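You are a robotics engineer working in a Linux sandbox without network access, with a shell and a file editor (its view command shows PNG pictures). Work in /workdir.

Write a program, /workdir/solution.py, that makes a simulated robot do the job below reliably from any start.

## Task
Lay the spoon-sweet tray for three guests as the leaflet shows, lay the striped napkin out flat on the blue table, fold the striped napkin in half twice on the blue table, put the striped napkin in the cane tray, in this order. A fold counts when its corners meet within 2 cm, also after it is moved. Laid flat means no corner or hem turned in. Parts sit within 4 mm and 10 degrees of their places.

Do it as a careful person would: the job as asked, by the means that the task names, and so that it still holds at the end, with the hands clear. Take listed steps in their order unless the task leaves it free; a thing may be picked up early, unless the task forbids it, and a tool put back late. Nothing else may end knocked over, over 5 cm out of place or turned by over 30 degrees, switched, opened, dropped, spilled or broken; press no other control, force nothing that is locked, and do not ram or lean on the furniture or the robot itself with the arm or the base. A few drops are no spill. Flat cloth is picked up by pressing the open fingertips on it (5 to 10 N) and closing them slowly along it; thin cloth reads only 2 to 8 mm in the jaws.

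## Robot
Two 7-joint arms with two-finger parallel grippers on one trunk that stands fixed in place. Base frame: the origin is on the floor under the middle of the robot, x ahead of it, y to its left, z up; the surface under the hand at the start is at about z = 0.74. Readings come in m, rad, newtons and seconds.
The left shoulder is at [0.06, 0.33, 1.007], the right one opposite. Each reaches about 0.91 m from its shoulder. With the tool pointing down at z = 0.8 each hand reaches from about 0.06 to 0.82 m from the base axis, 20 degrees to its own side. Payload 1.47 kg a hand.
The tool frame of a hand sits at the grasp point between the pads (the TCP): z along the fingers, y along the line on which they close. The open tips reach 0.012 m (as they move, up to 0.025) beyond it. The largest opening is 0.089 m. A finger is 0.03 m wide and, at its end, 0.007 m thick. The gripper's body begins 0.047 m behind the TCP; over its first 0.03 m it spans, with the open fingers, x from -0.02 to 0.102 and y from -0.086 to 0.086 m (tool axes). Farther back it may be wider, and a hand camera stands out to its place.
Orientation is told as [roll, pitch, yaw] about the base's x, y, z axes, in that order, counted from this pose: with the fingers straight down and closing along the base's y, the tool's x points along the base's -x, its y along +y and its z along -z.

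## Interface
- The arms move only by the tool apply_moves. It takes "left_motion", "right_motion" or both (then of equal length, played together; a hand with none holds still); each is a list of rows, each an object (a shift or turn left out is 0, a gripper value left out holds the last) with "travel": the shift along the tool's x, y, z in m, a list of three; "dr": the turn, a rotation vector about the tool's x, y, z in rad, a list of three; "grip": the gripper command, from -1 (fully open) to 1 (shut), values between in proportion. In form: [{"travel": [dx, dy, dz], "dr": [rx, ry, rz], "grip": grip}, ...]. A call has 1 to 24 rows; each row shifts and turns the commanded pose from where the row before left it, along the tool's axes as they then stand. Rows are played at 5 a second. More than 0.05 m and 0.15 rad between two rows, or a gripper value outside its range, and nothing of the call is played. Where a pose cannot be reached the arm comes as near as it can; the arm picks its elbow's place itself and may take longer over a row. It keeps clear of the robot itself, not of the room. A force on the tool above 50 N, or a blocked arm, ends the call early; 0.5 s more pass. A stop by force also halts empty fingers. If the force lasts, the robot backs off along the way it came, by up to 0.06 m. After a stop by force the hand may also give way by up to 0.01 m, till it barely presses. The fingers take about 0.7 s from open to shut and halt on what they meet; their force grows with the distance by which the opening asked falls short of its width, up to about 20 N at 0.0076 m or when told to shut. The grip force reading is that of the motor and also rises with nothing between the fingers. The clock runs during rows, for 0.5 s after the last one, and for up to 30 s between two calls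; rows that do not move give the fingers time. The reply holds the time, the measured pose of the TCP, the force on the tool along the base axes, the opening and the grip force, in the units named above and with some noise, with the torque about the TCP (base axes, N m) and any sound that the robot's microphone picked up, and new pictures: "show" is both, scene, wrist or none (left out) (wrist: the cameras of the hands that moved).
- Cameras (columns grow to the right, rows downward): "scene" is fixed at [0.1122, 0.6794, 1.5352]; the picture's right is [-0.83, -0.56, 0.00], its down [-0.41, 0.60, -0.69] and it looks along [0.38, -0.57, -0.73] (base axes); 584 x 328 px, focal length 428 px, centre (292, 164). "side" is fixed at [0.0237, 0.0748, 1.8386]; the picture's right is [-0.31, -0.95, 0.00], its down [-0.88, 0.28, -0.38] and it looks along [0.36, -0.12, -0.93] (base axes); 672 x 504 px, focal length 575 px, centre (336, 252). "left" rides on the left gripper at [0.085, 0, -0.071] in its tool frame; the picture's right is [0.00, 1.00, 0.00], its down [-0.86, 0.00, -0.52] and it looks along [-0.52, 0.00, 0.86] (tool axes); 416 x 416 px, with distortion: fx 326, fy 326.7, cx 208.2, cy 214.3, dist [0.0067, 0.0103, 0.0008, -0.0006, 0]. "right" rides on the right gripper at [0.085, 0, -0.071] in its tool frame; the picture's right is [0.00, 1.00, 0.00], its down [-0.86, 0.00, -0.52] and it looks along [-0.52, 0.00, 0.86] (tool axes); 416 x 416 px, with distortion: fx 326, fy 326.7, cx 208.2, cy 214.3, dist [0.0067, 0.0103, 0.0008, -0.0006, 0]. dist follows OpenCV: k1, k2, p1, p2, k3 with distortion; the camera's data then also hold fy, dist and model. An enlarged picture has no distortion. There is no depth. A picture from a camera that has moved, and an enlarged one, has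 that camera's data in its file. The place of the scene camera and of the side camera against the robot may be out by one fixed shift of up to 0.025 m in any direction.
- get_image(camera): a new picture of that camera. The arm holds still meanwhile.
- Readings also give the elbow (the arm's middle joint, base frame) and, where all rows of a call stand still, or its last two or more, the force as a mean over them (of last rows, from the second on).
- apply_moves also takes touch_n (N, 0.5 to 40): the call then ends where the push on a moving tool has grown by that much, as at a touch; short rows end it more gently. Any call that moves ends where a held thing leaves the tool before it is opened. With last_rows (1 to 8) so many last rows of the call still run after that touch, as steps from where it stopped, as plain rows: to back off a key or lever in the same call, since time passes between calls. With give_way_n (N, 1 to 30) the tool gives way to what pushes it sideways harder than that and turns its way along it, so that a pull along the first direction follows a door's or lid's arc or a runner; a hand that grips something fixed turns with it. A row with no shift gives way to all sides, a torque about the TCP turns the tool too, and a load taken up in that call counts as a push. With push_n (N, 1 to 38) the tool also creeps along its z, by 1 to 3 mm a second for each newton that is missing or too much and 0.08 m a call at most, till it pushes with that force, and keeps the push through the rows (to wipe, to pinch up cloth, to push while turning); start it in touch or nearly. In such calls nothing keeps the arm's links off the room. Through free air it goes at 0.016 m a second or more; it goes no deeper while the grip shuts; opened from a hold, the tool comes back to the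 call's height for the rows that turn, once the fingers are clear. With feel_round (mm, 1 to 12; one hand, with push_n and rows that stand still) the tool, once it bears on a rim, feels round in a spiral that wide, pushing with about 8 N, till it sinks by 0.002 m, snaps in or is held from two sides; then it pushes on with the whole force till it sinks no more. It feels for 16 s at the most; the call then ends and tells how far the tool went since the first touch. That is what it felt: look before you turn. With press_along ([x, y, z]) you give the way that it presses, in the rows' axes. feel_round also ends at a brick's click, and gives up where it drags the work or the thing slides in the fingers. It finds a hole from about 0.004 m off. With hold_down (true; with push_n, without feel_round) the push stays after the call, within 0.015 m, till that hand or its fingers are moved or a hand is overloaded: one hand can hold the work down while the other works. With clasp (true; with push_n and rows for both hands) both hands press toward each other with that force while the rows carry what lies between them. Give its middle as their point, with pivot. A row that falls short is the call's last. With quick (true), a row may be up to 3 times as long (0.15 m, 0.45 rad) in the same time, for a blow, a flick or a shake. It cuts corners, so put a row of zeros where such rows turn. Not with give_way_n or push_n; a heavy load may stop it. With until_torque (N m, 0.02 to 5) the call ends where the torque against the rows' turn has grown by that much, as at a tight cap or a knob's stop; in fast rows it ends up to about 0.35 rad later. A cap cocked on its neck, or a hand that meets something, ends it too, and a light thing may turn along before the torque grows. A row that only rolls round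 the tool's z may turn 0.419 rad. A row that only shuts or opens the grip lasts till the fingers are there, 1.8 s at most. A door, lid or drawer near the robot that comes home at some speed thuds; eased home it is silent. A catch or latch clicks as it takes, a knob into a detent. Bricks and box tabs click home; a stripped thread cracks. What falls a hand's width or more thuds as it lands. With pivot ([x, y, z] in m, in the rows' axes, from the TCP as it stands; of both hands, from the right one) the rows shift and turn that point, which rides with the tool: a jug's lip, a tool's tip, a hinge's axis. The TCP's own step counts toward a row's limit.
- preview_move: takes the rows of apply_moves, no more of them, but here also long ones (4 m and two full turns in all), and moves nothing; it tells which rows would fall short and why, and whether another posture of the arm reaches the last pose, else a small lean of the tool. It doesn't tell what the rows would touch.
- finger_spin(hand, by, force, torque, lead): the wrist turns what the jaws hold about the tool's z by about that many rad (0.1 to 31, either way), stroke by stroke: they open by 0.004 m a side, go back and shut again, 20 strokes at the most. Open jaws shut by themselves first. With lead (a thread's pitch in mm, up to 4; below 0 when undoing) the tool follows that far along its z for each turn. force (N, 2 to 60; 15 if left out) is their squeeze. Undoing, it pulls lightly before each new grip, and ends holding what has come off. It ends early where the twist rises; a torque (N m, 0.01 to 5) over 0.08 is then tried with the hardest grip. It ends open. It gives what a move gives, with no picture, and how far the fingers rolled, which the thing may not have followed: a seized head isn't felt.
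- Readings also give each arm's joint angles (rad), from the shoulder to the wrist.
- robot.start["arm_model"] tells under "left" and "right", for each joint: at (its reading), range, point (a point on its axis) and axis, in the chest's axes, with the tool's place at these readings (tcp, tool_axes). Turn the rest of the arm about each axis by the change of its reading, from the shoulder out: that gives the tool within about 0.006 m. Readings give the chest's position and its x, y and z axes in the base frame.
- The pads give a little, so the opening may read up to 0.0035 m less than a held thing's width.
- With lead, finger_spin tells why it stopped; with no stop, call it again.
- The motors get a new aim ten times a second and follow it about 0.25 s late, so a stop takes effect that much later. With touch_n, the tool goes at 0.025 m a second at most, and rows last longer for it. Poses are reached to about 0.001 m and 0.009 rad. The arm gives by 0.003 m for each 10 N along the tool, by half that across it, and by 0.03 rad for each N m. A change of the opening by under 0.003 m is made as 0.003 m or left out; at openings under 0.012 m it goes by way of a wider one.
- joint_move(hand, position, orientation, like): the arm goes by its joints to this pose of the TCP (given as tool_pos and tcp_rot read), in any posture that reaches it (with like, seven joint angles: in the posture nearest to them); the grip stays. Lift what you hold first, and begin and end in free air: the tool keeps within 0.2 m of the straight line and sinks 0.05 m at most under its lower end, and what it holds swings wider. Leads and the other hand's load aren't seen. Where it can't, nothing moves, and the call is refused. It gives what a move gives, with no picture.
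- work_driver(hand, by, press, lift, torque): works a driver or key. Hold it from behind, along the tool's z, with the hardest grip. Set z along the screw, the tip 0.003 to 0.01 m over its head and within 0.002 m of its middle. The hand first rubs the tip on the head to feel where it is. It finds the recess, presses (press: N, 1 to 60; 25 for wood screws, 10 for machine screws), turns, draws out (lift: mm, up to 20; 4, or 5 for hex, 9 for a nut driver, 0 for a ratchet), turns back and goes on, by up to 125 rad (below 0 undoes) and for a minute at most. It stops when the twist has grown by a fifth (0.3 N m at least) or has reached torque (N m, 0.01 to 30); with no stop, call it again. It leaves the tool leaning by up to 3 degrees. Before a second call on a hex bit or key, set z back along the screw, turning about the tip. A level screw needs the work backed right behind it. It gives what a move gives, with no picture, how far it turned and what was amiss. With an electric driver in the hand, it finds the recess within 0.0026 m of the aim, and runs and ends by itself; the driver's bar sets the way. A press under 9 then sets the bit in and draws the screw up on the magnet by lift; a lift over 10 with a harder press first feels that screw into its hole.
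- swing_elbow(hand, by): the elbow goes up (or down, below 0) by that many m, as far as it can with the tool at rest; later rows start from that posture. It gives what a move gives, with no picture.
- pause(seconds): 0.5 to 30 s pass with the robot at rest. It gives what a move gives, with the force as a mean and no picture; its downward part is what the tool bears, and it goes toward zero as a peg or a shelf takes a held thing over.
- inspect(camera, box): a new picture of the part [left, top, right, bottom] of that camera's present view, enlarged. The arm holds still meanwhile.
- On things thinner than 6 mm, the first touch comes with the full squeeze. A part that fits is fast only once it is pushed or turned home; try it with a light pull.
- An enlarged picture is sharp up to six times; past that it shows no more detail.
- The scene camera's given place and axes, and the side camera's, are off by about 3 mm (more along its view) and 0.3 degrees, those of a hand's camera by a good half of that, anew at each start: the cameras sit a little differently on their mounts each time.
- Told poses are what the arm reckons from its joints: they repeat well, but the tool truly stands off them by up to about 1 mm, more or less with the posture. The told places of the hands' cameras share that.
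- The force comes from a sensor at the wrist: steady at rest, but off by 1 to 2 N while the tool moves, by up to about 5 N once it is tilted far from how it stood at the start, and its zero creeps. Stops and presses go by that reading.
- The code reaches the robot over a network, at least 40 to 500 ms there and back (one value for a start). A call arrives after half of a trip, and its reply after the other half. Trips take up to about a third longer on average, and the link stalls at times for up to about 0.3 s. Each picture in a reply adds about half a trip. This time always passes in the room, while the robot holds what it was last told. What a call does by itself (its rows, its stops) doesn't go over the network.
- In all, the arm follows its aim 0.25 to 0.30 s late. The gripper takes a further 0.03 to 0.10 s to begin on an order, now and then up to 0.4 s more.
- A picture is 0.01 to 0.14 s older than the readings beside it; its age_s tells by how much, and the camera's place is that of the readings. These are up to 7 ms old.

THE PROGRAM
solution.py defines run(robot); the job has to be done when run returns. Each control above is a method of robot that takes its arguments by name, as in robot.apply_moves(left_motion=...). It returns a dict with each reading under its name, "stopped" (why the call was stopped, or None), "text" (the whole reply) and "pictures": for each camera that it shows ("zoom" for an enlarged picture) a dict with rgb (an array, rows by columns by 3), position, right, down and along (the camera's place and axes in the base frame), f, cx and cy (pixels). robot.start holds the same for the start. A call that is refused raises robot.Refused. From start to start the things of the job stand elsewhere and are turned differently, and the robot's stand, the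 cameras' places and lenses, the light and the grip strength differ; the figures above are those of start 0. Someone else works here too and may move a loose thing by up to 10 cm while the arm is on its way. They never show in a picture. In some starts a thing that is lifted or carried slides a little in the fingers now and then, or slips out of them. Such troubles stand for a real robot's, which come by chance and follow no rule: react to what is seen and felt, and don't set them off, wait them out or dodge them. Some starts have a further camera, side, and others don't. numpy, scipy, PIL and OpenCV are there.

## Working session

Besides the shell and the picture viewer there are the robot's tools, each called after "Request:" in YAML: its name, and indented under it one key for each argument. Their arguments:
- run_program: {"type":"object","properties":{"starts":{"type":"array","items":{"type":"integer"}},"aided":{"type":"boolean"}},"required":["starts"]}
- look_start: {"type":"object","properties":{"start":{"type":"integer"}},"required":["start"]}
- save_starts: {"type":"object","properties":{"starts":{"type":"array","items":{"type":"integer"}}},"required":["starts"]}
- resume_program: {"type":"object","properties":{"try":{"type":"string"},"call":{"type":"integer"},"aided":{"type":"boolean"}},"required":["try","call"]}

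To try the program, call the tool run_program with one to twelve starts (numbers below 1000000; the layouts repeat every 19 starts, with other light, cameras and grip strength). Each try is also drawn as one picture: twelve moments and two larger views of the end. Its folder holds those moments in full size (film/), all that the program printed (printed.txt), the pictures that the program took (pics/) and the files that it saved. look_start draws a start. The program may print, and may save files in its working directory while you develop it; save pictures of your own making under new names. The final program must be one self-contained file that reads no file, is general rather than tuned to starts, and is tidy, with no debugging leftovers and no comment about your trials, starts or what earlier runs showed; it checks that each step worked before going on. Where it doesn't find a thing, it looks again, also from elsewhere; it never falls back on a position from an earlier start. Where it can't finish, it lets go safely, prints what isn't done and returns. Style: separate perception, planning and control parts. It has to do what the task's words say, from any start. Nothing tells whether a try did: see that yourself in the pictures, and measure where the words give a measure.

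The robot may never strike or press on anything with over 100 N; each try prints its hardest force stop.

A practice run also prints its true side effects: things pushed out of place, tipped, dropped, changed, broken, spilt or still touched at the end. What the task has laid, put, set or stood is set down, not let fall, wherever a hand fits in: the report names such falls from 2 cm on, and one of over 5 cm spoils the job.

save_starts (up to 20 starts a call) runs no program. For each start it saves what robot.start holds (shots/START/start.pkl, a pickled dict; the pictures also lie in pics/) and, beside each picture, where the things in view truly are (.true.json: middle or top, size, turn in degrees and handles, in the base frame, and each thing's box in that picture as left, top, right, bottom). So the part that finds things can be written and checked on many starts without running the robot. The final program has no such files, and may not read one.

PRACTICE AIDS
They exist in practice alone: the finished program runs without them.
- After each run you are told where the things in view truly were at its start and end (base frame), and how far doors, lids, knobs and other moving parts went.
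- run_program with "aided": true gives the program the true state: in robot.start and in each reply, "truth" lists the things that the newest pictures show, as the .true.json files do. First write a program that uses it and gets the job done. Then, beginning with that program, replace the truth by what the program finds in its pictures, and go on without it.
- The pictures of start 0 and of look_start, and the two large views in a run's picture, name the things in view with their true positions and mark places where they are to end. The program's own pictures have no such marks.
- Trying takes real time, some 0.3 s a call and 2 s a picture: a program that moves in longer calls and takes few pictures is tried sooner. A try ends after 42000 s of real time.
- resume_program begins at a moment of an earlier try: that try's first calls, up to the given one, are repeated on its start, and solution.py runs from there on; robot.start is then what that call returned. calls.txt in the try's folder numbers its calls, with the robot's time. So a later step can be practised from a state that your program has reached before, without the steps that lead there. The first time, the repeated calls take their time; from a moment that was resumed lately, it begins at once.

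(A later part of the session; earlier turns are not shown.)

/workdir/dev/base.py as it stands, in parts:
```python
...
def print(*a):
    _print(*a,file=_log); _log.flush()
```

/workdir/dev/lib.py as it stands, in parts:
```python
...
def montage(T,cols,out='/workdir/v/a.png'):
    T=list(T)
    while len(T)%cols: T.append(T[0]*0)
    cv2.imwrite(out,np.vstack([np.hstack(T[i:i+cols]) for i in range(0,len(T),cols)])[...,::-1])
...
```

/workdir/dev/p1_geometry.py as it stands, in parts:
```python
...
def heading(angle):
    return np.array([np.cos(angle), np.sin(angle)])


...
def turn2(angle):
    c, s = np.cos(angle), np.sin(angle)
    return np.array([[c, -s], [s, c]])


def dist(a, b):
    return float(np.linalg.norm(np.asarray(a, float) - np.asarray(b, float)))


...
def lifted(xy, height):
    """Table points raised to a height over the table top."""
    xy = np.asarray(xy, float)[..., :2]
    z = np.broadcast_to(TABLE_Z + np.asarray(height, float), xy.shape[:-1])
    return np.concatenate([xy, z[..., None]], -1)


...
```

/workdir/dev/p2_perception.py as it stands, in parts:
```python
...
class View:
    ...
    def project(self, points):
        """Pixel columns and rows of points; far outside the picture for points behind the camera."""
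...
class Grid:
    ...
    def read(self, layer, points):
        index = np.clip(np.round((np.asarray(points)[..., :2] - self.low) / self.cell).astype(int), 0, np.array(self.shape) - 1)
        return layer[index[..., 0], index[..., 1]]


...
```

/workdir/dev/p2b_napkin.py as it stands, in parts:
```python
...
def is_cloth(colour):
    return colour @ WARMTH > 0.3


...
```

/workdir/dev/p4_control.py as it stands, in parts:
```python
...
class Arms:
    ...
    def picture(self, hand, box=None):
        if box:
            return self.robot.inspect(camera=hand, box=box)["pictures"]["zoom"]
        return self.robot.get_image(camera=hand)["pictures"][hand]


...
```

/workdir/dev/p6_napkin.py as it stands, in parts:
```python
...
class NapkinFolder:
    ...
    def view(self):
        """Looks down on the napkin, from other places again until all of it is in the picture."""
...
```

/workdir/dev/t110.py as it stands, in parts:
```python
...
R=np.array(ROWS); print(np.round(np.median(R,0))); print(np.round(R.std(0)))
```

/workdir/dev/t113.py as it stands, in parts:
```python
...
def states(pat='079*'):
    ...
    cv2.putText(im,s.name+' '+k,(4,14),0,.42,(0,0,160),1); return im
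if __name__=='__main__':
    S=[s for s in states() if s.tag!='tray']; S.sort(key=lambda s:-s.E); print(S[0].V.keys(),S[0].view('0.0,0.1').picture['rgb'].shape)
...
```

View /workdir/v/a.png

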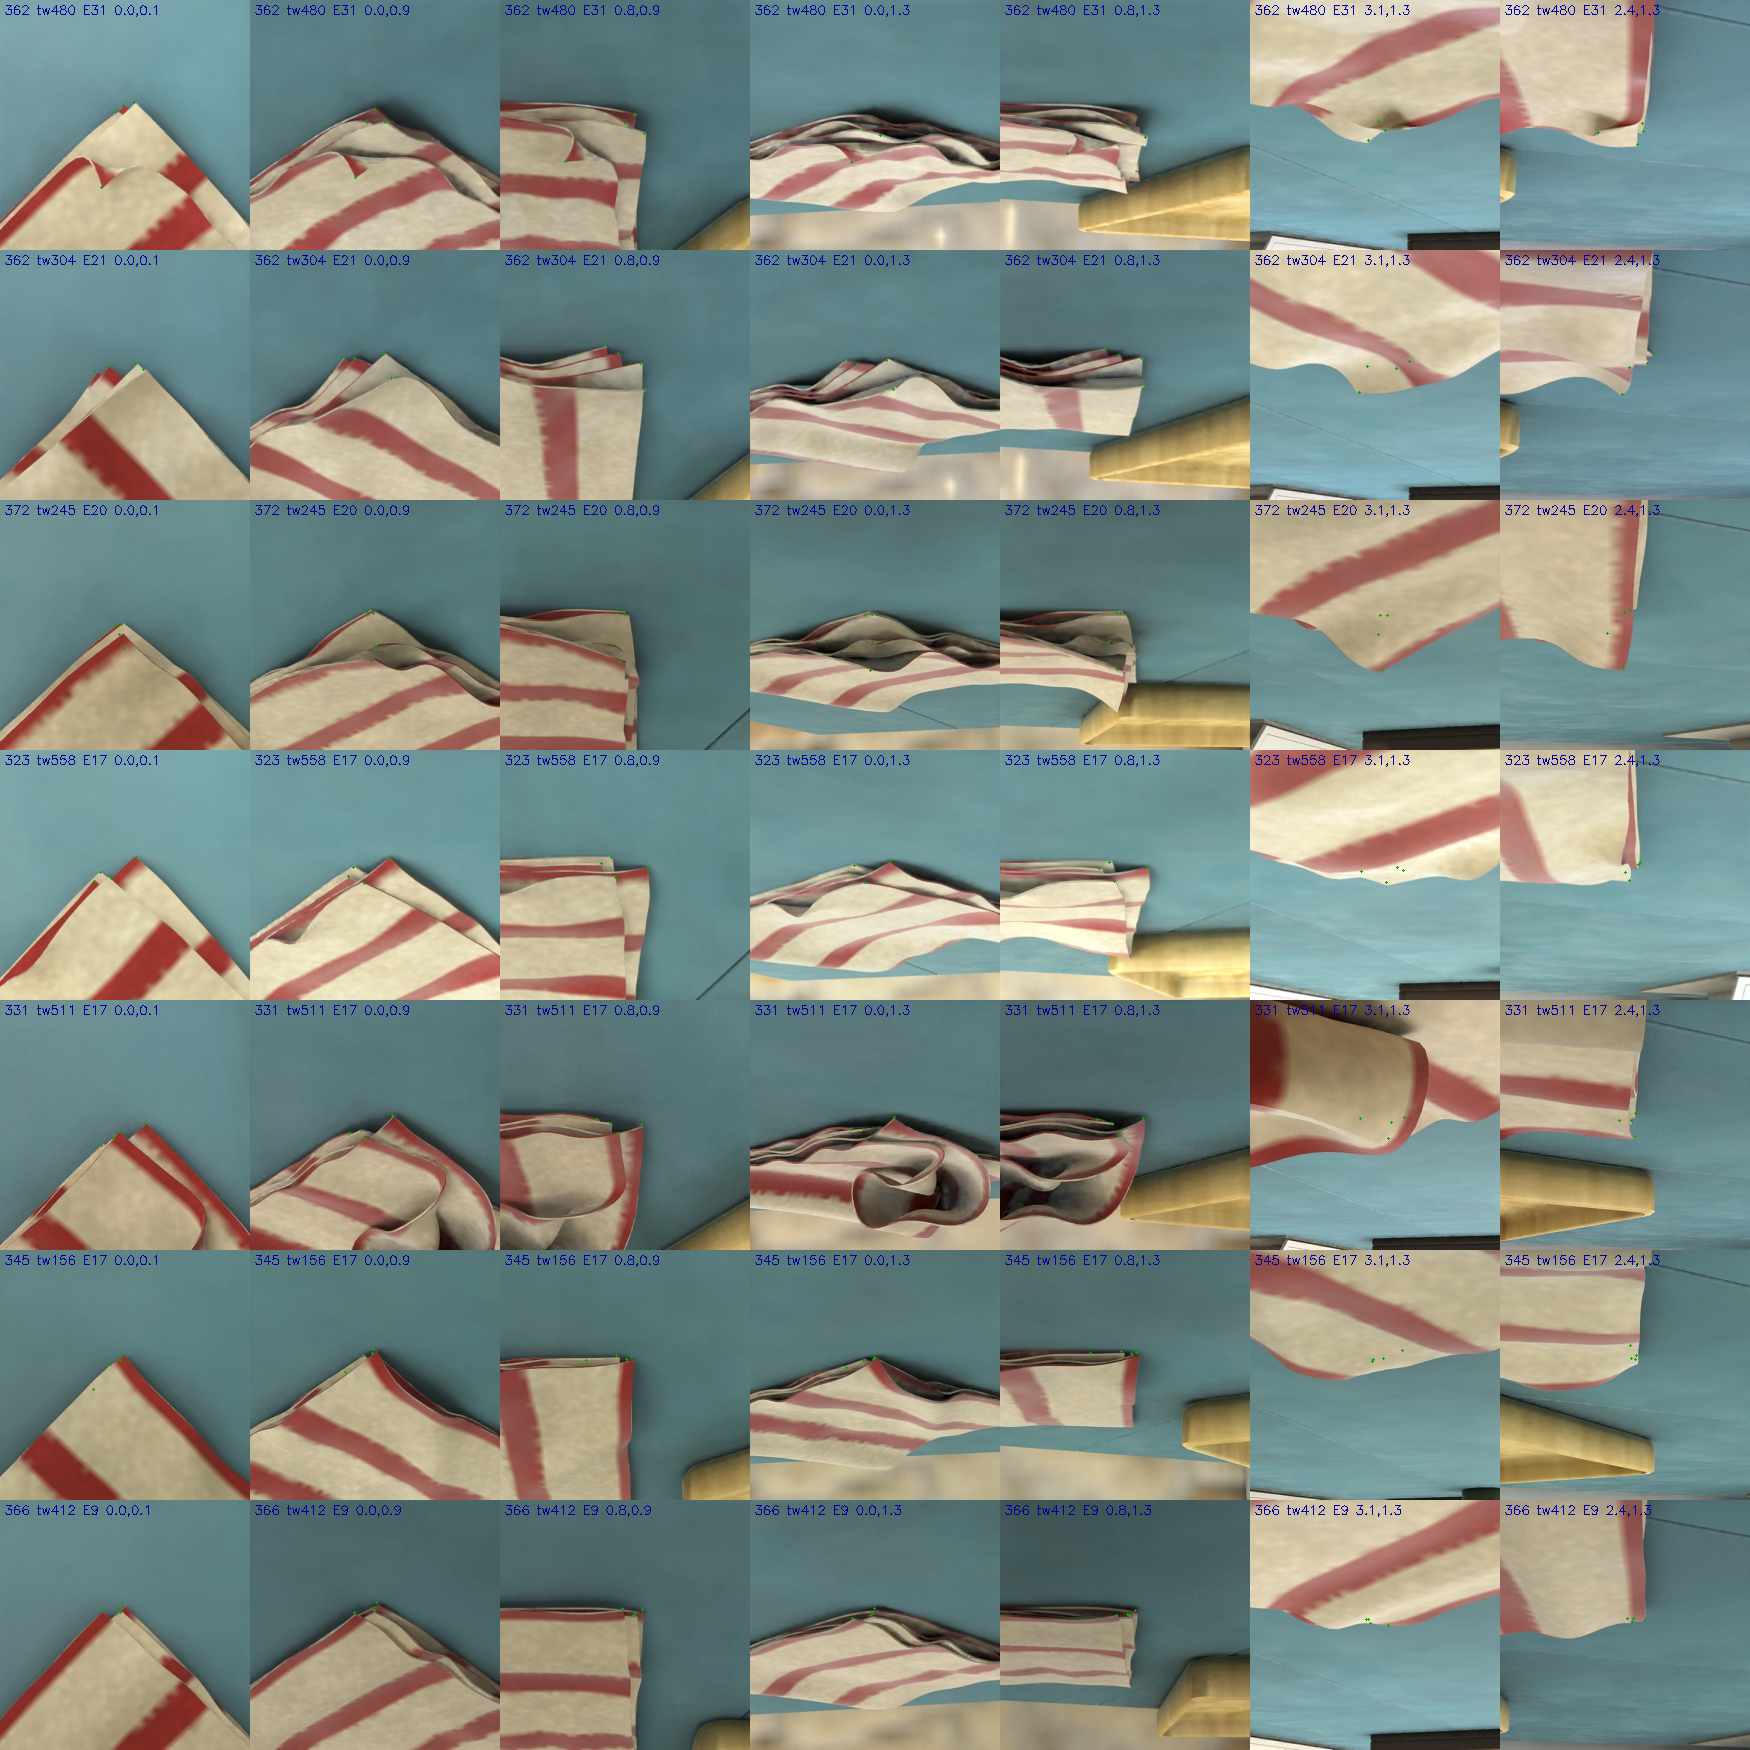

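```bash
cd /workdir/dev; cat > t114.py <<'EOF'
from t113 import *
S=[s for s in states() if (s.tag=='tray')==(len(sys.argv)>2)]; S.sort(key=lambda s:-s.E); T=[]
for s in S:
  for k in sys.argv[1].split('/'):
    v=s.view(k)
    if v is None: T.append(np.zeros((200,300,3),np.uint8)); continue
    im=v.picture['rgb'].copy()
    for q in v.project(s.C)+.5: cv2.circle(im,tuple(q.astype(int).tolist()),2,(0,170,0),-1)
    im=np.ascontiguousarray(im[140:340,58:358][::-1,::-1]); cv2.putText(im,s.name+' '+s.sm.replace('shade ',''),(4,195),0,.42,(255,255,0),1); T.append(im)
montage(T,6)
EOF
python3 t114.py 0.0,0.9
```

```text
(no output)
```

View /workdir/v/a.png

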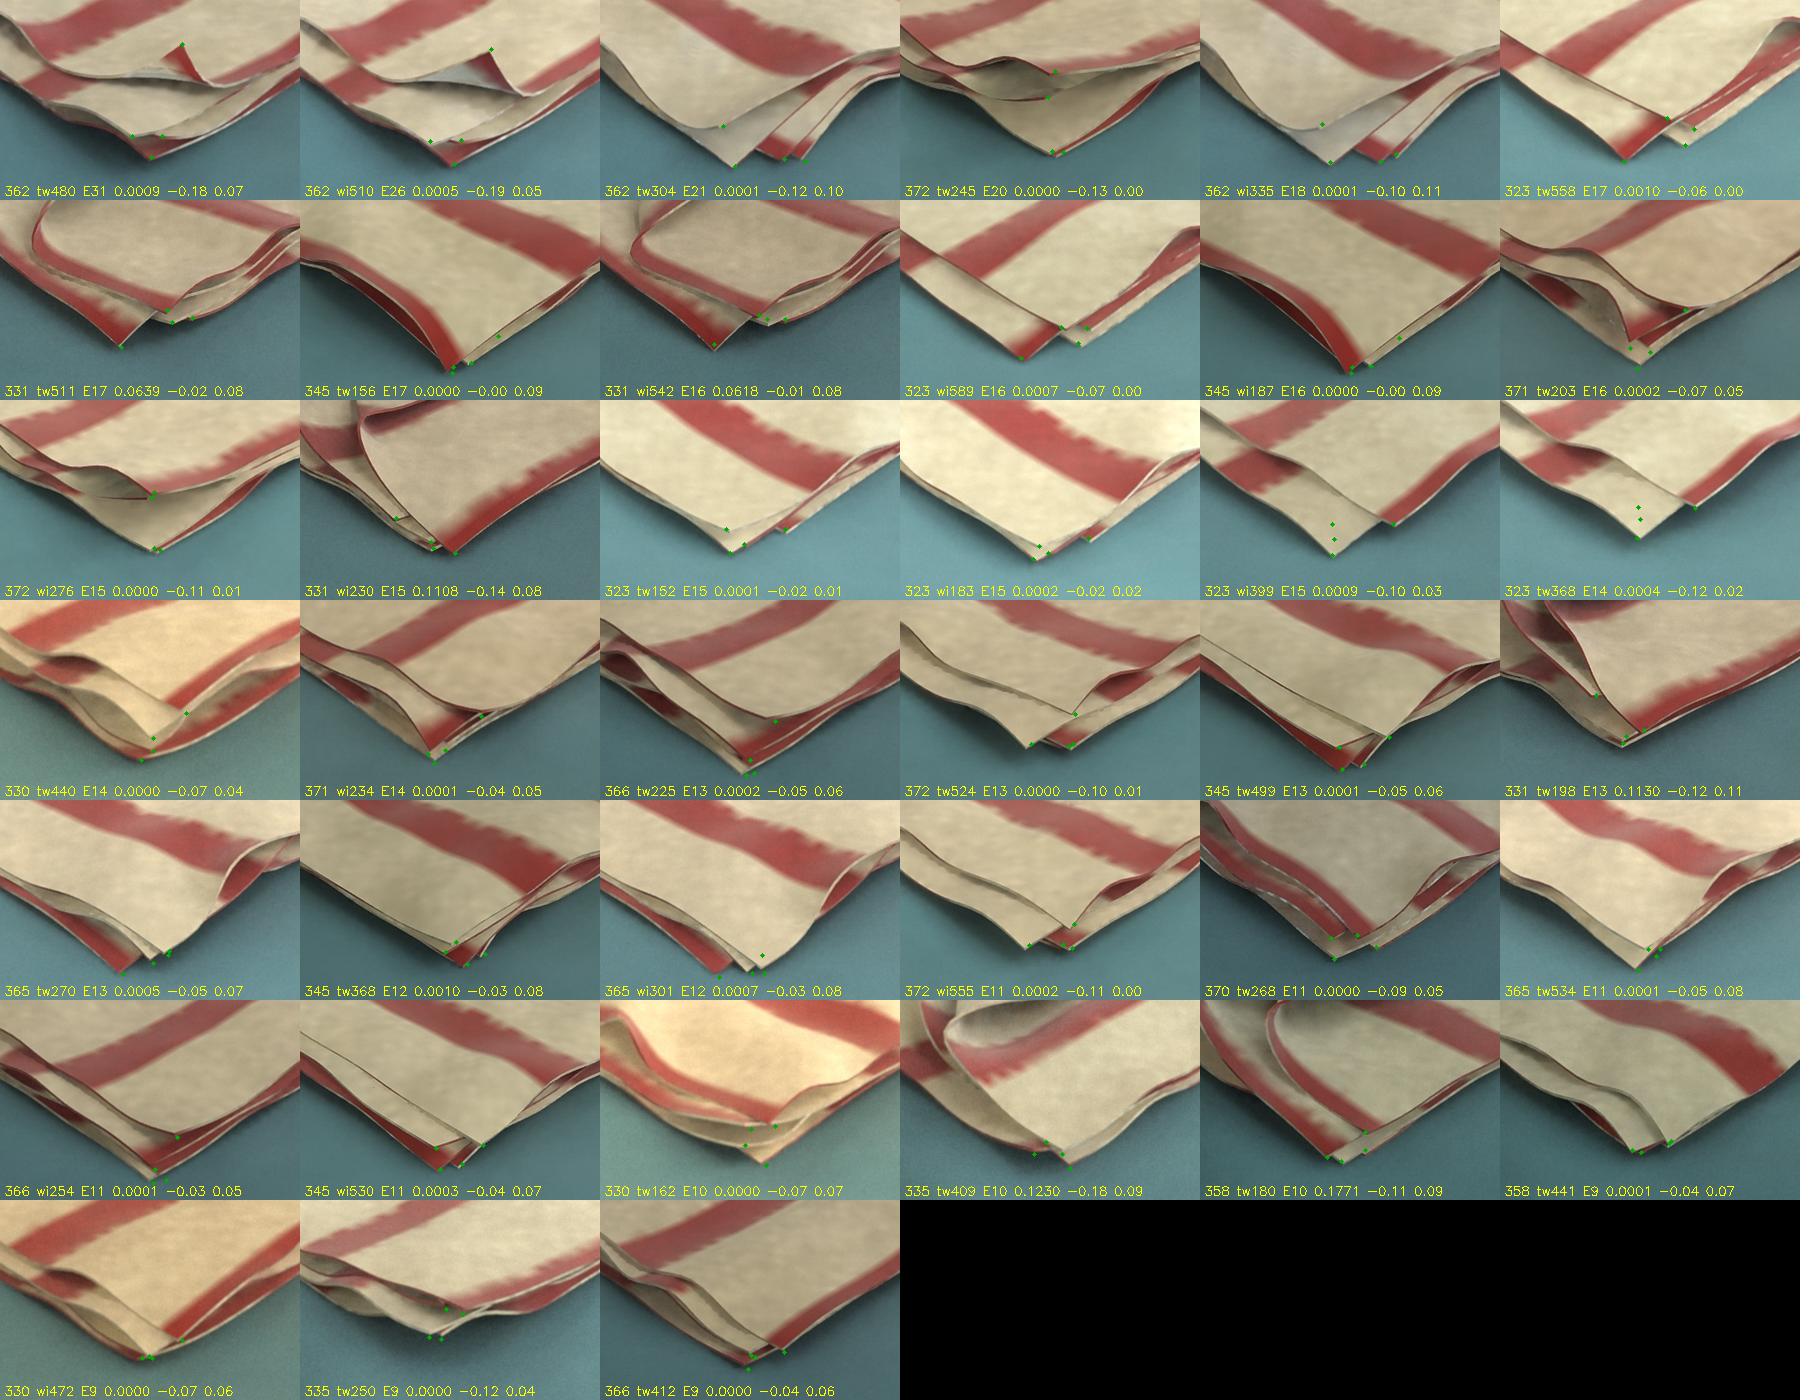

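```bash
cd /workdir/dev; cat > t115.py <<'EOF'
from t113 import *
S=[s for s in states() if s.tag!='tray']; S.sort(key=lambda s:-s.E); T=[]
def ridge(ch,sa=1.2,sl=4.0):
    best=None
    y,x=np.mgrid[-12:13,-12:13]; out=[]
    for a in np.arange(-1.1,1.11,.2):
        u,w=x*np.cos(a)+y*np.sin(a),-x*np.sin(a)+y*np.cos(a); g=np.exp(-u*u/2/sl**2-w*w/2/sa**2); g/=g.sum(); k=g*(w*w/sa**2-1); k-=g*k.sum()
        out.append(cv2.filter2D(ch,-1,k))
    return np.array(out)
if __name__=='__main__':
  for s in S[:36]:
    v=s.view(sys.argv[1]); col=v.colour[::-1,::-1]; ch=np.ascontiguousarray(col[...,0]-0.2*(col[...,1]-col[...,0]))
    r=np.abs(ridge(ch)).max(0)[76:276,58:358]; im=np.clip(255-r/0.02*255,0,255).astype(np.uint8)[...,None].repeat(3,-1).copy()
    cv2.putText(im,s.name+' %.4f'%np.median(r[:40]),(4,195),0,.42,(255,0,0),1); T.append(im)
  montage(T,6)
EOF
python3 t115.py 0.0,0.9
```

```text
(no output)
```

View /workdir/v/a.png

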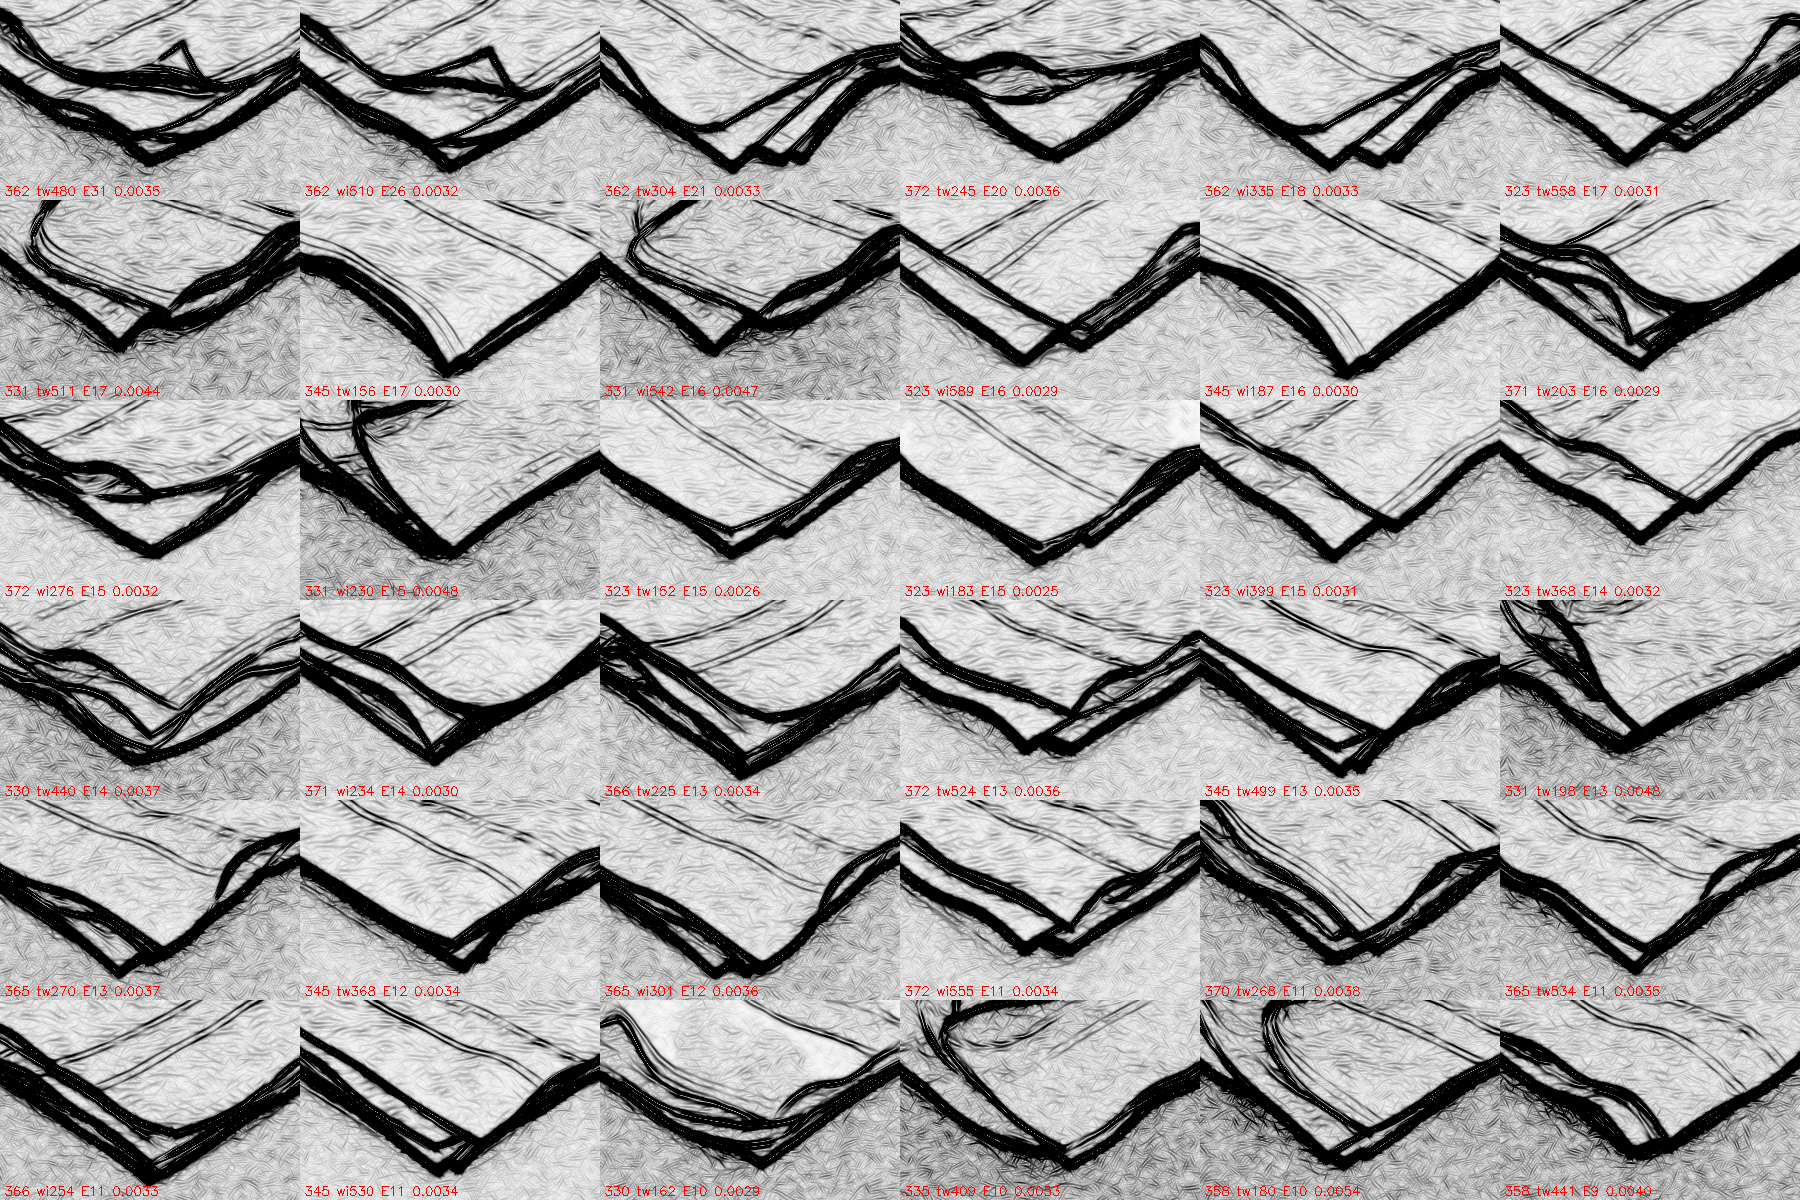

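```bash
cd /workdir/dev; cat > t116.py <<'EOF'
import sys,io,contextlib
sys.argv=['','072*','074*','076*','079*']
with contextlib.redirect_stdout(io.StringIO()) as o: exec(open('t110.py').read())
print('\n'.join(l for l in o.getvalue().split('\n') if l.startswith('079')))
Q=R[:,10:22].reshape(-1,4,3); E=R[:,22]
def est(az,sl,allseen=False):
    y=5*np.pi/4+az; h=heading(y); a=np.array([*(turn2(-np.pi/2)@h),0]); b=np.array([*(h*np.cos(sl)),np.sin(sl)]); P=np.stack([Q@a,Q@b],-1); out=[]
    for p in P:
        ways=[np.linalg.inv(np.array([a[:2],b[:2]])).T@heading(np.pi/4+t) for t in np.linspace(-.6,.6,7)]
        idx={3}|{int((p@w).argmax()) for w in ways}
        if allseen: idx=range(4)
        out.append(max(dist(p[i],p[j]) for i in idx for j in idx))
    return np.array(out)
for az,sl in ((0,.5),(0,.7),(0,.9),(0,1.1),(0,1.3),(.4,.9),(.78,.9),(-.4,.9),(-.6,.9)):
    e=est(az,sl); print(az,sl,'sd %.1f'%np.std(e-E),'lowest est for E>=17:',np.round(np.sort(e[E>=17.5])[:8]).astype(int),'E>=19.5:',np.round(np.sort(e[E>=19.5])[:5]).astype(int),'pass<14: %d/%d'%((e<14).sum(),len(e)))
EOF
python3 t116.py; cat > t117.py <<'EOF'
from t115 import *
for k in (0.1,0.2,0.25,0.3,0.35,0.4,0.5):
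    o=[]
    for s in S[::3]:
        col=s.view('0.0,0.9').colour[::-1,::-1]; r=np.abs(ridge(np.ascontiguousarray((col[...,0]-k*col[...,1])/(1-k)))).max(0)[40:110,190:260]
        o.append((np.percentile(r,99),np.median(r)))
    print(k,np.round(1000*np.array(o)[:,0]).astype(int),np.round(1000*np.median(np.array(o)[:,1]),1))
EOF
python3 t117.py
```

```text
0.1 [ 20  16  38  22  15  13  18  18  18  19  20 102  18] 3.5
0.2 [ 17  13  36  18  11  10  15  15  15  17  16 102  16] 3.4
0.25 [ 15  10  36  16  10   8  14  13  13  15  14 102  14] 3.4
0.3 [ 14   9  36  14   8   7  12  11  11  13  12 102  13] 3.4
0.35 [ 12   8  36  11   8   8  11  10  10  11   9 102  11] 3.4
0.4 [ 11   9  36  10   9  10  11   8   9   9   8 103  10] 3.4
0.5 [ 16  16  36  18  16  16  14  12  14  11  13 103  16] 3.9Traceback (most recent call last):
  File "/workdir/dev/t116.py", line 4, in <module>
    print('\n'.join(l for l in o.getvalue().split('\n') if l.startswith('079')))
                               ^^^^^^^^^^
AttributeError: 'list' object has no attribute 'getvalue'
```

```bash
cd /workdir/dev; sed -i 's/ as o: exec/ as OUT: exec/; s/o.getvalue/OUT.getvalue/' t116.py; python3 t116.py
```

```text
079 323  A-B -10   3 z 1 D-C  -0  -1 >  -9   4 z 1,  -4  -4 | A  -9   3  1 B   0  -0  1 C   5  -0  1 D   4  -2  6 E15 AD
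079 323  A-B   5   3 z 7 D-C  -8   1 >   4   2 z 7,  -7   1 | A   1  -2  4 B  -1  -5  4 C   7   2  4 D  -7   6  7 E14 CD
079 323  A-B   5   2 z 5 D-C  -4   0 >   5   2 z 6,  -5  -1 | A  -3   3  1 B  -6   2  3 C  10  -4  1 D  -1  -1  7 E17 BC
079 330  A-B  -5   4 z 4 D-C   6   4 >  -4   3 z 4,   6   3 | A  -1   1  1 B   2  -2  6 C   1  -1 11 D  -3   2 11 E10 AC
079 330  A-B   6  -0 z 7 D-C  -5   1 >   6  -1 z 8,  -6   1 | A   3  -2  2 B   0  -1  3 C   2   1  9 D  -6   3 12 E14 AD
079 331  A-B   2  -0 z 3 D-C  -0  12 >   1   0 z 3,   1  12 | A   1   1  3 B  -0   1  4 C   0  -7 11 D  -1   5  7 E13 CD
079 331  A-B  -6   1 z 5 D-C  -1   3 >  -6   1 z 5,  -4  -1 | A  -7   2  4 B  -2   1  5 C   9  -4  2 D   1   1 10 E17 AC
079 335  A-B  -3  -1 z14 D-C   5   5 >  -4  -0 z13,   4   3 | A   1  -0  9 B   4  -1 11 C  -2  -2 14 D  -2   3 16 E 9 BD
079 335  A-B  -8   1 z10 D-C  13   5 >  -7   2 z11,  12   5 | A  -3   2  1 B   4  -2  7 C  -2  -3  6 D   1   3  8 E10 AB
079 345  A-B -13  -0 z 5 D-C   6   2 > -13  -0 z 5,   6  -1 | A -11  -1  1 B   1   1  1 C   4  -1  1 D   6   1  1 E17 AD
079 345  A-B  -6   1 z 1 D-C   2   1 >  -5   1 z 1,   3  -1 | A  -6   1  1 B  -1   1  1 C   4  -2  6 D   3   0  9 E12 AD
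079 345  A-B  -3   2 z 1 D-C  -1   2 >  -4   2 z 1,   0   1 | A  -2   0  1 B   3  -2  1 C   4  -2  8 D  -5   4  9 E13 BD
079 358  A-B  -7   2 z 1 D-C   3  -0 >  -7   2 z 1,   4   0 | A  -4   1  1 B   2  -0  1 C   5  -2  3 D  -4   1  6 E10 CD
079 358  A-B  -7   2 z 1 D-C   5   3 >  -6   2 z 1,   6   4 | A  -5   0  1 B   2  -1  2 C   4  -2  3 D  -2   3  5 E 9 AC
079 362  A-B  -6   2 z 1 D-C   4   0 >  -5   3 z 2,   3  -2 | A  -7   6  0 B  -3   4  2 C   5  -4  1 D   5  -6 11 E21 AD
079 362  A-B   4   0 z10 D-C  -4   0 >   4  -0 z10, -13  -7 | A   6   3  4 B   3   4  8 C  10   1 11 D -20  -9 14 E31 CD
079 365  A-B -12   2 z 1 D-C   4   2 > -13   1 z 1,   4   0 | A  -7  -1  1 B   6  -3  1 C   1   1  4 D  -1   3  6 E13 AB
079 365  A-B  -4   0 z 6 D-C   6   3 >  -4   0 z 7,   6   3 | A  -5  -2  0 B  -2  -0  1 C   4   0  1 D   3   2  7 E11 AD
079 366  A-B   2  -1 z 1 D-C  -0   0 >   3  -1 z 1,  -4  -1 | A   3  -0  1 B   1   1  1 C   1  -1  3 D  -5   1 11 E13 AD
079 366  A-B   5   1 z 4 D-C  -0   5 >   6   2 z 4,   1   5 | A   3  -1  2 B  -0  -2  3 C   1  -1  4 D  -4   4  5 E 9 AD
079 370  A-B -10   3 z 1 D-C   7  -3 > -10   3 z 1,   8  -4 | A  -6   2  1 B   4  -1  2 C   3  -3  6 D  -1   1  7 E11 AC
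079 371  A-B   5  -0 z 4 D-C  -5   5 >   4   2 z 4,  -9   1 | A   4  -0  1 B  -1  -1  2 C   5  -1  6 D  -8   3 11 E16 AD
079 372  A-B  -2   1 z 1 D-C   7  -0 >  -1   2 z 1,   2  -2 | A   1   3  1 B   2   1  1 C  -3  -4 10 D   1   1 21 E20 AD
079 372  A-B  -1  -3 z 7 D-C  -5  -5 >  -1  -0 z 5,  -6  -5 | A  -1   1  2 B  -0   3  4 C   7  -2  6 D  -6  -1  7 E13 CD
0 0.5 sd 3.4 lowest est for E>=17: [ 9 11 11 12 13 17 17 18] E>=19.5: [ 9 11 11 13 18] pass<14: 47/74
0 0.7 sd 3.2 lowest est for E>=17: [10 14 14 14 15 18 18 18] E>=19.5: [10 14 14 15 19] pass<14: 43/74
0 0.9 sd 3.1 lowest est for E>=17: [10 16 17 17 17 17 17 18] E>=19.5: [10 17 17 18 20] pass<14: 42/74
0 1.1 sd 3.3 lowest est for E>=17: [11 16 17 17 17 18 18 18] E>=19.5: [11 18 19 19 19] pass<14: 42/74
0 1.3 sd 3.7 lowest est for E>=17: [10 15 16 16 17 17 18 18] E>=19.5: [10 17 18 19 19] pass<14: 45/74
0.4 0.9 sd 3.1 lowest est for E>=17: [10 14 16 16 17 18 18 18] E>=19.5: [10 14 16 17 20] pass<14: 40/74
0.78 0.9 sd 3.1 lowest est for E>=17: [10 12 15 15 17 17 17 17] E>=19.5: [10 12 15 17 19] pass<14: 43/74
-0.4 0.9 sd 3.3 lowest est for E>=17: [11 15 16 16 17 17 17 17] E>=19.5: [11 17 17 17 19] pass<14: 44/74
-0.6 0.9 sd 3.3 lowest est for E>=17: [11 14 15 15 16 17 17 17] E>=19.5: [11 15 17 17 19] pass<14: 44/74
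```

```bash
cd /workdir/dev; cat > t118.py <<'EOF'
from t113 import *
def line_strength(grey):
    offsets, responses = np.mgrid[-12:13, -12:13].T, []
    for angle in np.arange(16) * np.pi / 16:
        along, across = (offsets @ turn2(angle) / (4.0, 1.2)).T
        bell = np.exp(-(along ** 2 + across ** 2) / 2)
        kernel = bell / bell.sum() * (across ** 2 - np.average(across ** 2, weights=bell))
        responses.append(np.abs(cv2.filter2D(grey, -1, kernel)))
    return np.max(responses, 0)
def gap(v,xy,inward,t=0.018,show=False,fan=0.3):
    p=lifted(xy,0.004); cell=dist(p,v.eye)/v.picture['f']; u0,v0=v.project(p)
    r=line_strength(v.colour@(1.55,-0.55,0)); rows,cols=np.indices(r.shape); P=np.stack([cols-u0,v0-rows],-1)*cell
    seed=(np.abs(P[...,0])<0.012)&(np.abs(P[...,1]+0.033)<0.005)
    def part(m):
        l,n=ndimage.label(cv2.morphologyEx(m.astype(np.uint8),cv2.MORPH_OPEN,cv2.getStructuringElement(cv2.MORPH_ELLIPSE,(m.sz,m.sz)))) if 0 else ndimage.label(m)
        return l==np.bincount(l[seed&m],minlength=2)[1:].argmax()+1
    cloth=part(ndimage.binary_closing(ndimage.binary_opening(is_cloth(ndimage.gaussian_filter(v.colour,(1,1,0)))),iterations=3))
    face=part(ndimage.distance_transform_edt(cloth&(r<t))>0.001/cell)
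    F,O=P[face],P[cloth]; tip=F[F[:,1]>F[:,1].max()-0.0007].mean(0)+(0,0.0022)
    tips=O[(O@heading(np.pi/2+np.linspace(-fan,fan,5))).argmax(0)]; A=np.vstack([tips,tip]); e=np.linalg.norm(A[:,None]-A,axis=-1).max()
    if not show: return e
    im=v.picture['rgb'].copy(); im[r>t]=im[r>t]*.6; im[face&~ndimage.binary_erosion(face)]=(0,0,255)
    for q in A: cv2.circle(im,(int(u0+q[0]/cell),int(v0-q[1]/cell)),4,(255,255,0),1)
    return e,im
if __name__=='__main__':
    S=[s for s in states() if s.tag!='tray']; S.sort(key=lambda s:-s.E); T=[]
    for s in S:
        v=s.view('0.0,0.9'); e,im=gap(v,s.xy,s.inward,show=True)
        for q in v.project(s.C)+.5: cv2.circle(im,tuple(q.astype(int).tolist()),2,(0,220,0),-1)
        im=np.ascontiguousarray(im[140:340,58:358][::-1,::-1]); cv2.putText(im,s.name+' est %.1f'%(1000*e),(4,195),0,.45,(255,255,0),1); T.append(im)
        print(s.name,*['%5.1f'%(1000*gap(v,s.xy,s.inward,t)) for t in (.01,.012,.015,.018,.022,.027,.035)])
    montage(T,6)
EOF
OMP_NUM_THREADS=1 python3 t118.py
```

```text
362 tw480 E31  22.6  21.6  22.0  21.9  21.8  21.7  21.7
362 wi510 E26  22.3  22.2  22.2  21.9  21.9  21.8  24.9
362 tw304 E21  21.8  21.4  21.2  21.3  21.0  21.0  20.9
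372 tw245 E20  17.2  17.1  17.1  16.9  17.1  16.6  16.1
362 wi335 E18  17.1  16.8  16.8  16.7  16.6  16.5  16.5
323 tw558 E17  13.3  13.3  13.3  13.3  13.3  13.3  13.3
331 tw511 E17  11.9  11.9  11.9  11.8  11.8  11.8  11.7
345 tw156 E17   4.6   4.4   4.4   1.9   1.9   1.7   1.6
331 wi542 E16  11.5  11.4  11.4  11.4  11.4  11.3   0.8
323 wi589 E16  13.1  13.1  13.1  13.1  13.1  13.1  13.1
345 wi187 E16   5.0   4.7   4.5   1.6   1.6   1.7   1.5
371 tw203 E16  17.0  16.7  16.1  16.0  16.0  16.0  16.0
372 wi276 E15  12.6  12.6  12.4  12.4  12.4  12.4  12.2
331 wi230 E15   4.5   4.5   4.5   4.5   4.6   4.6   4.5
323 tw152 E15   4.9   4.9   4.8   4.7   4.7   4.7   1.0
323 wi183 E15   3.8   3.7   3.7   3.3   3.3   3.3   3.4
323 wi399 E15  14.4  14.4  14.3  14.3  14.3  14.3  14.2
323 tw368 E14  13.7  13.7  13.6  13.6  13.5  13.5  13.7
330 tw440 E14  13.9  14.1  14.1  14.0  14.0  13.8   4.5
371 wi234 E14  14.9  14.8  14.5  14.4  14.3  14.3  14.3
366 tw225 E13  14.6  14.4  13.8  13.7  13.5  13.6  14.0
372 tw524 E13  11.6  11.6  11.6  11.6  11.5  11.5  11.5
345 tw499 E13  12.5  12.4  12.3  12.3  12.3  12.3  12.2
331 tw198 E13   6.4   6.2   6.2   6.1   6.0   6.0   5.8
365 tw270 E13  10.7  10.7  10.6  10.6  10.5  10.5  10.4
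345 tw368 E12   6.4   6.4   6.2   6.0   6.0   5.7   5.4
365 wi301 E12  10.2  10.2  10.2  10.2  10.2  10.2  10.2
372 wi555 E11  10.4  10.4  10.3  10.2  10.2  10.2  10.1
370 tw268 E11   9.4   9.4   9.4   9.4   9.4   9.4   9.4
365 tw534 E11   5.2   5.2   5.0   5.0   5.0   4.8   4.8
366 wi254 E11  12.1  12.0  11.4  11.3  11.3  11.3  11.3
345 wi530 E11  11.3  11.2  11.2  11.2  11.0  11.1  11.0
330 tw162 E10   9.0   9.0   8.9   8.8   8.5   8.8   8.3
335 tw409 E10   3.8   3.8   3.7   3.3   1.5   1.4   1.2
358 tw180 E10   9.4   8.9   8.7   8.8   8.7   8.8   8.6
358 tw441 E9   9.1   9.1   9.0   9.0   8.9   9.0   8.9
330 wi472 E9   9.8   9.8   9.7   9.7   9.7   9.7   9.6
335 tw250 E9  35.2  35.2  35.2  35.2  35.2  35.2  35.2
366 tw412 E9   8.8   8.9   8.9   8.8   8.9   8.9   8.8
```

View /workdir/v/a.png

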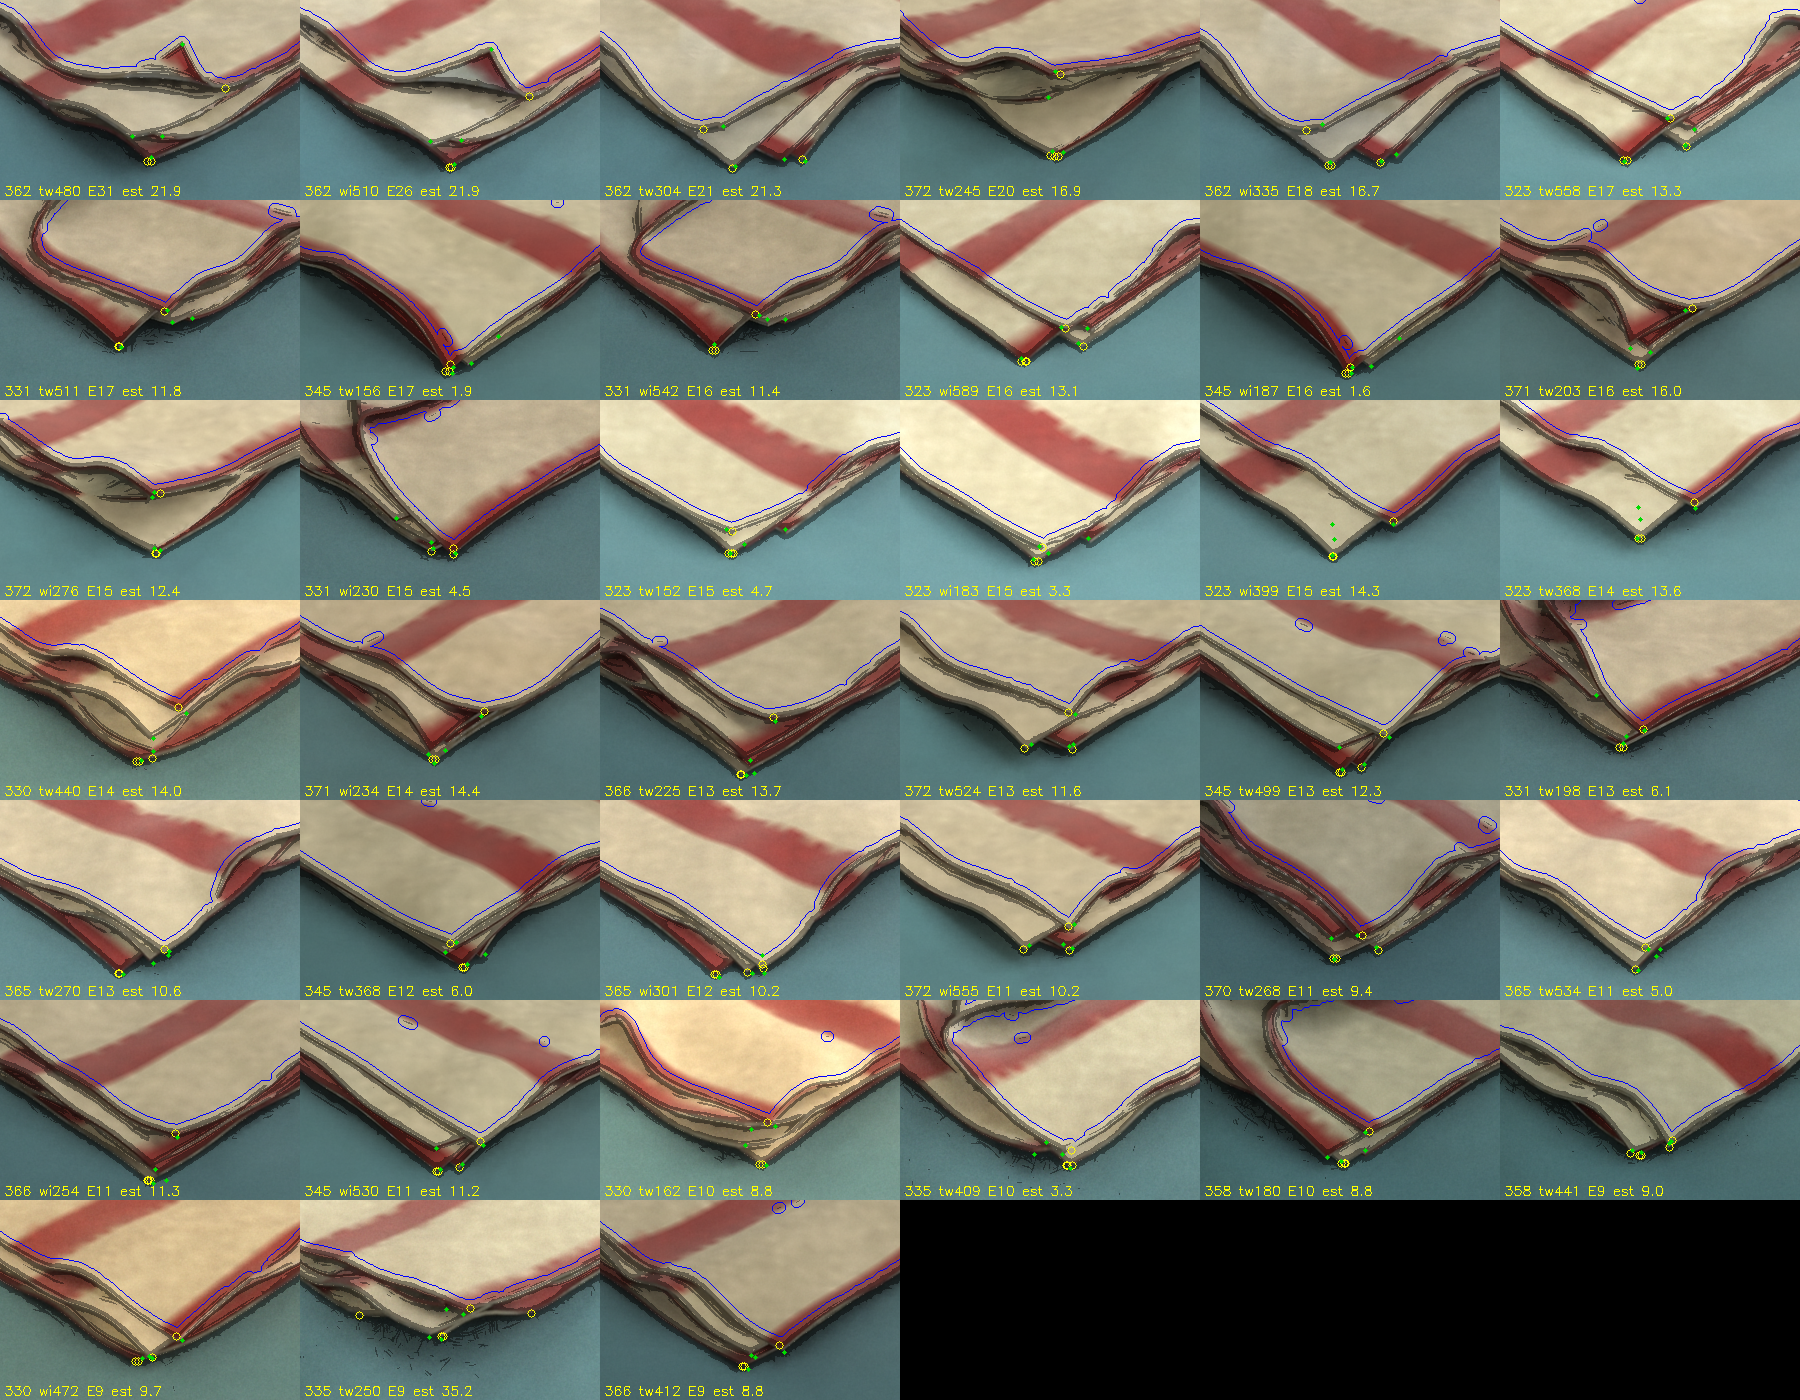

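```bash
cd /workdir/dev; python3 t114.py 0.0,0.1/0.0,0.5/0.0,0.8 tray; grep -h "CLOSE tray" ../runs/079*/log.txt
```

```text
CLOSE tray 0.5283 -0.5915 1.512 E16 653(0.0,0.1) 655(0.0,0.5) 657(0.0,0.8) skip(1.6,1.0) 659(-1.6,1.0) 662(3.1,1.1)
CLOSE tray 0.5318 -0.5625 0.410 E12 536(0.0,0.1) 538(0.0,0.5) 540(0.0,0.8) 542(1.6,1.0) 545(-1.6,1.0) 547(3.1,1.1)
CLOSE tray 0.5882 -0.5097 1.808 E12 594(0.0,0.1) 596(0.0,0.5) 598(0.0,0.8) skip(1.6,1.0) 600(-1.6,1.0) 603(3.1,1.1)
CLOSE tray 0.6395 -0.5453 1.313 E12 500(0.0,0.1) 502(0.0,0.5) 504(0.0,0.8) skip(1.6,1.0) skip(-1.6,1.0) 507(3.1,1.1)
CLOSE tray 0.6188 -0.5897 1.415 E12 597(0.0,0.1) 599(0.0,0.5) 601(0.0,0.8) skip(1.6,1.0) skip(-1.6,1.0) 604(3.1,1.1)
CLOSE tray 0.5433 -0.6140 1.159 E9 462(0.0,0.1) 464(0.0,0.5) 466(0.0,0.8) skip(1.6,1.0) skip(-1.6,1.0) 469(3.1,1.1)
CLOSE tray 0.5050 -0.6967 0.958 E13 614(0.0,0.1) 616(0.0,0.5) 618(0.0,0.8) skip(1.6,1.0) skip(-1.6,1.0) 621(3.1,1.1)
```

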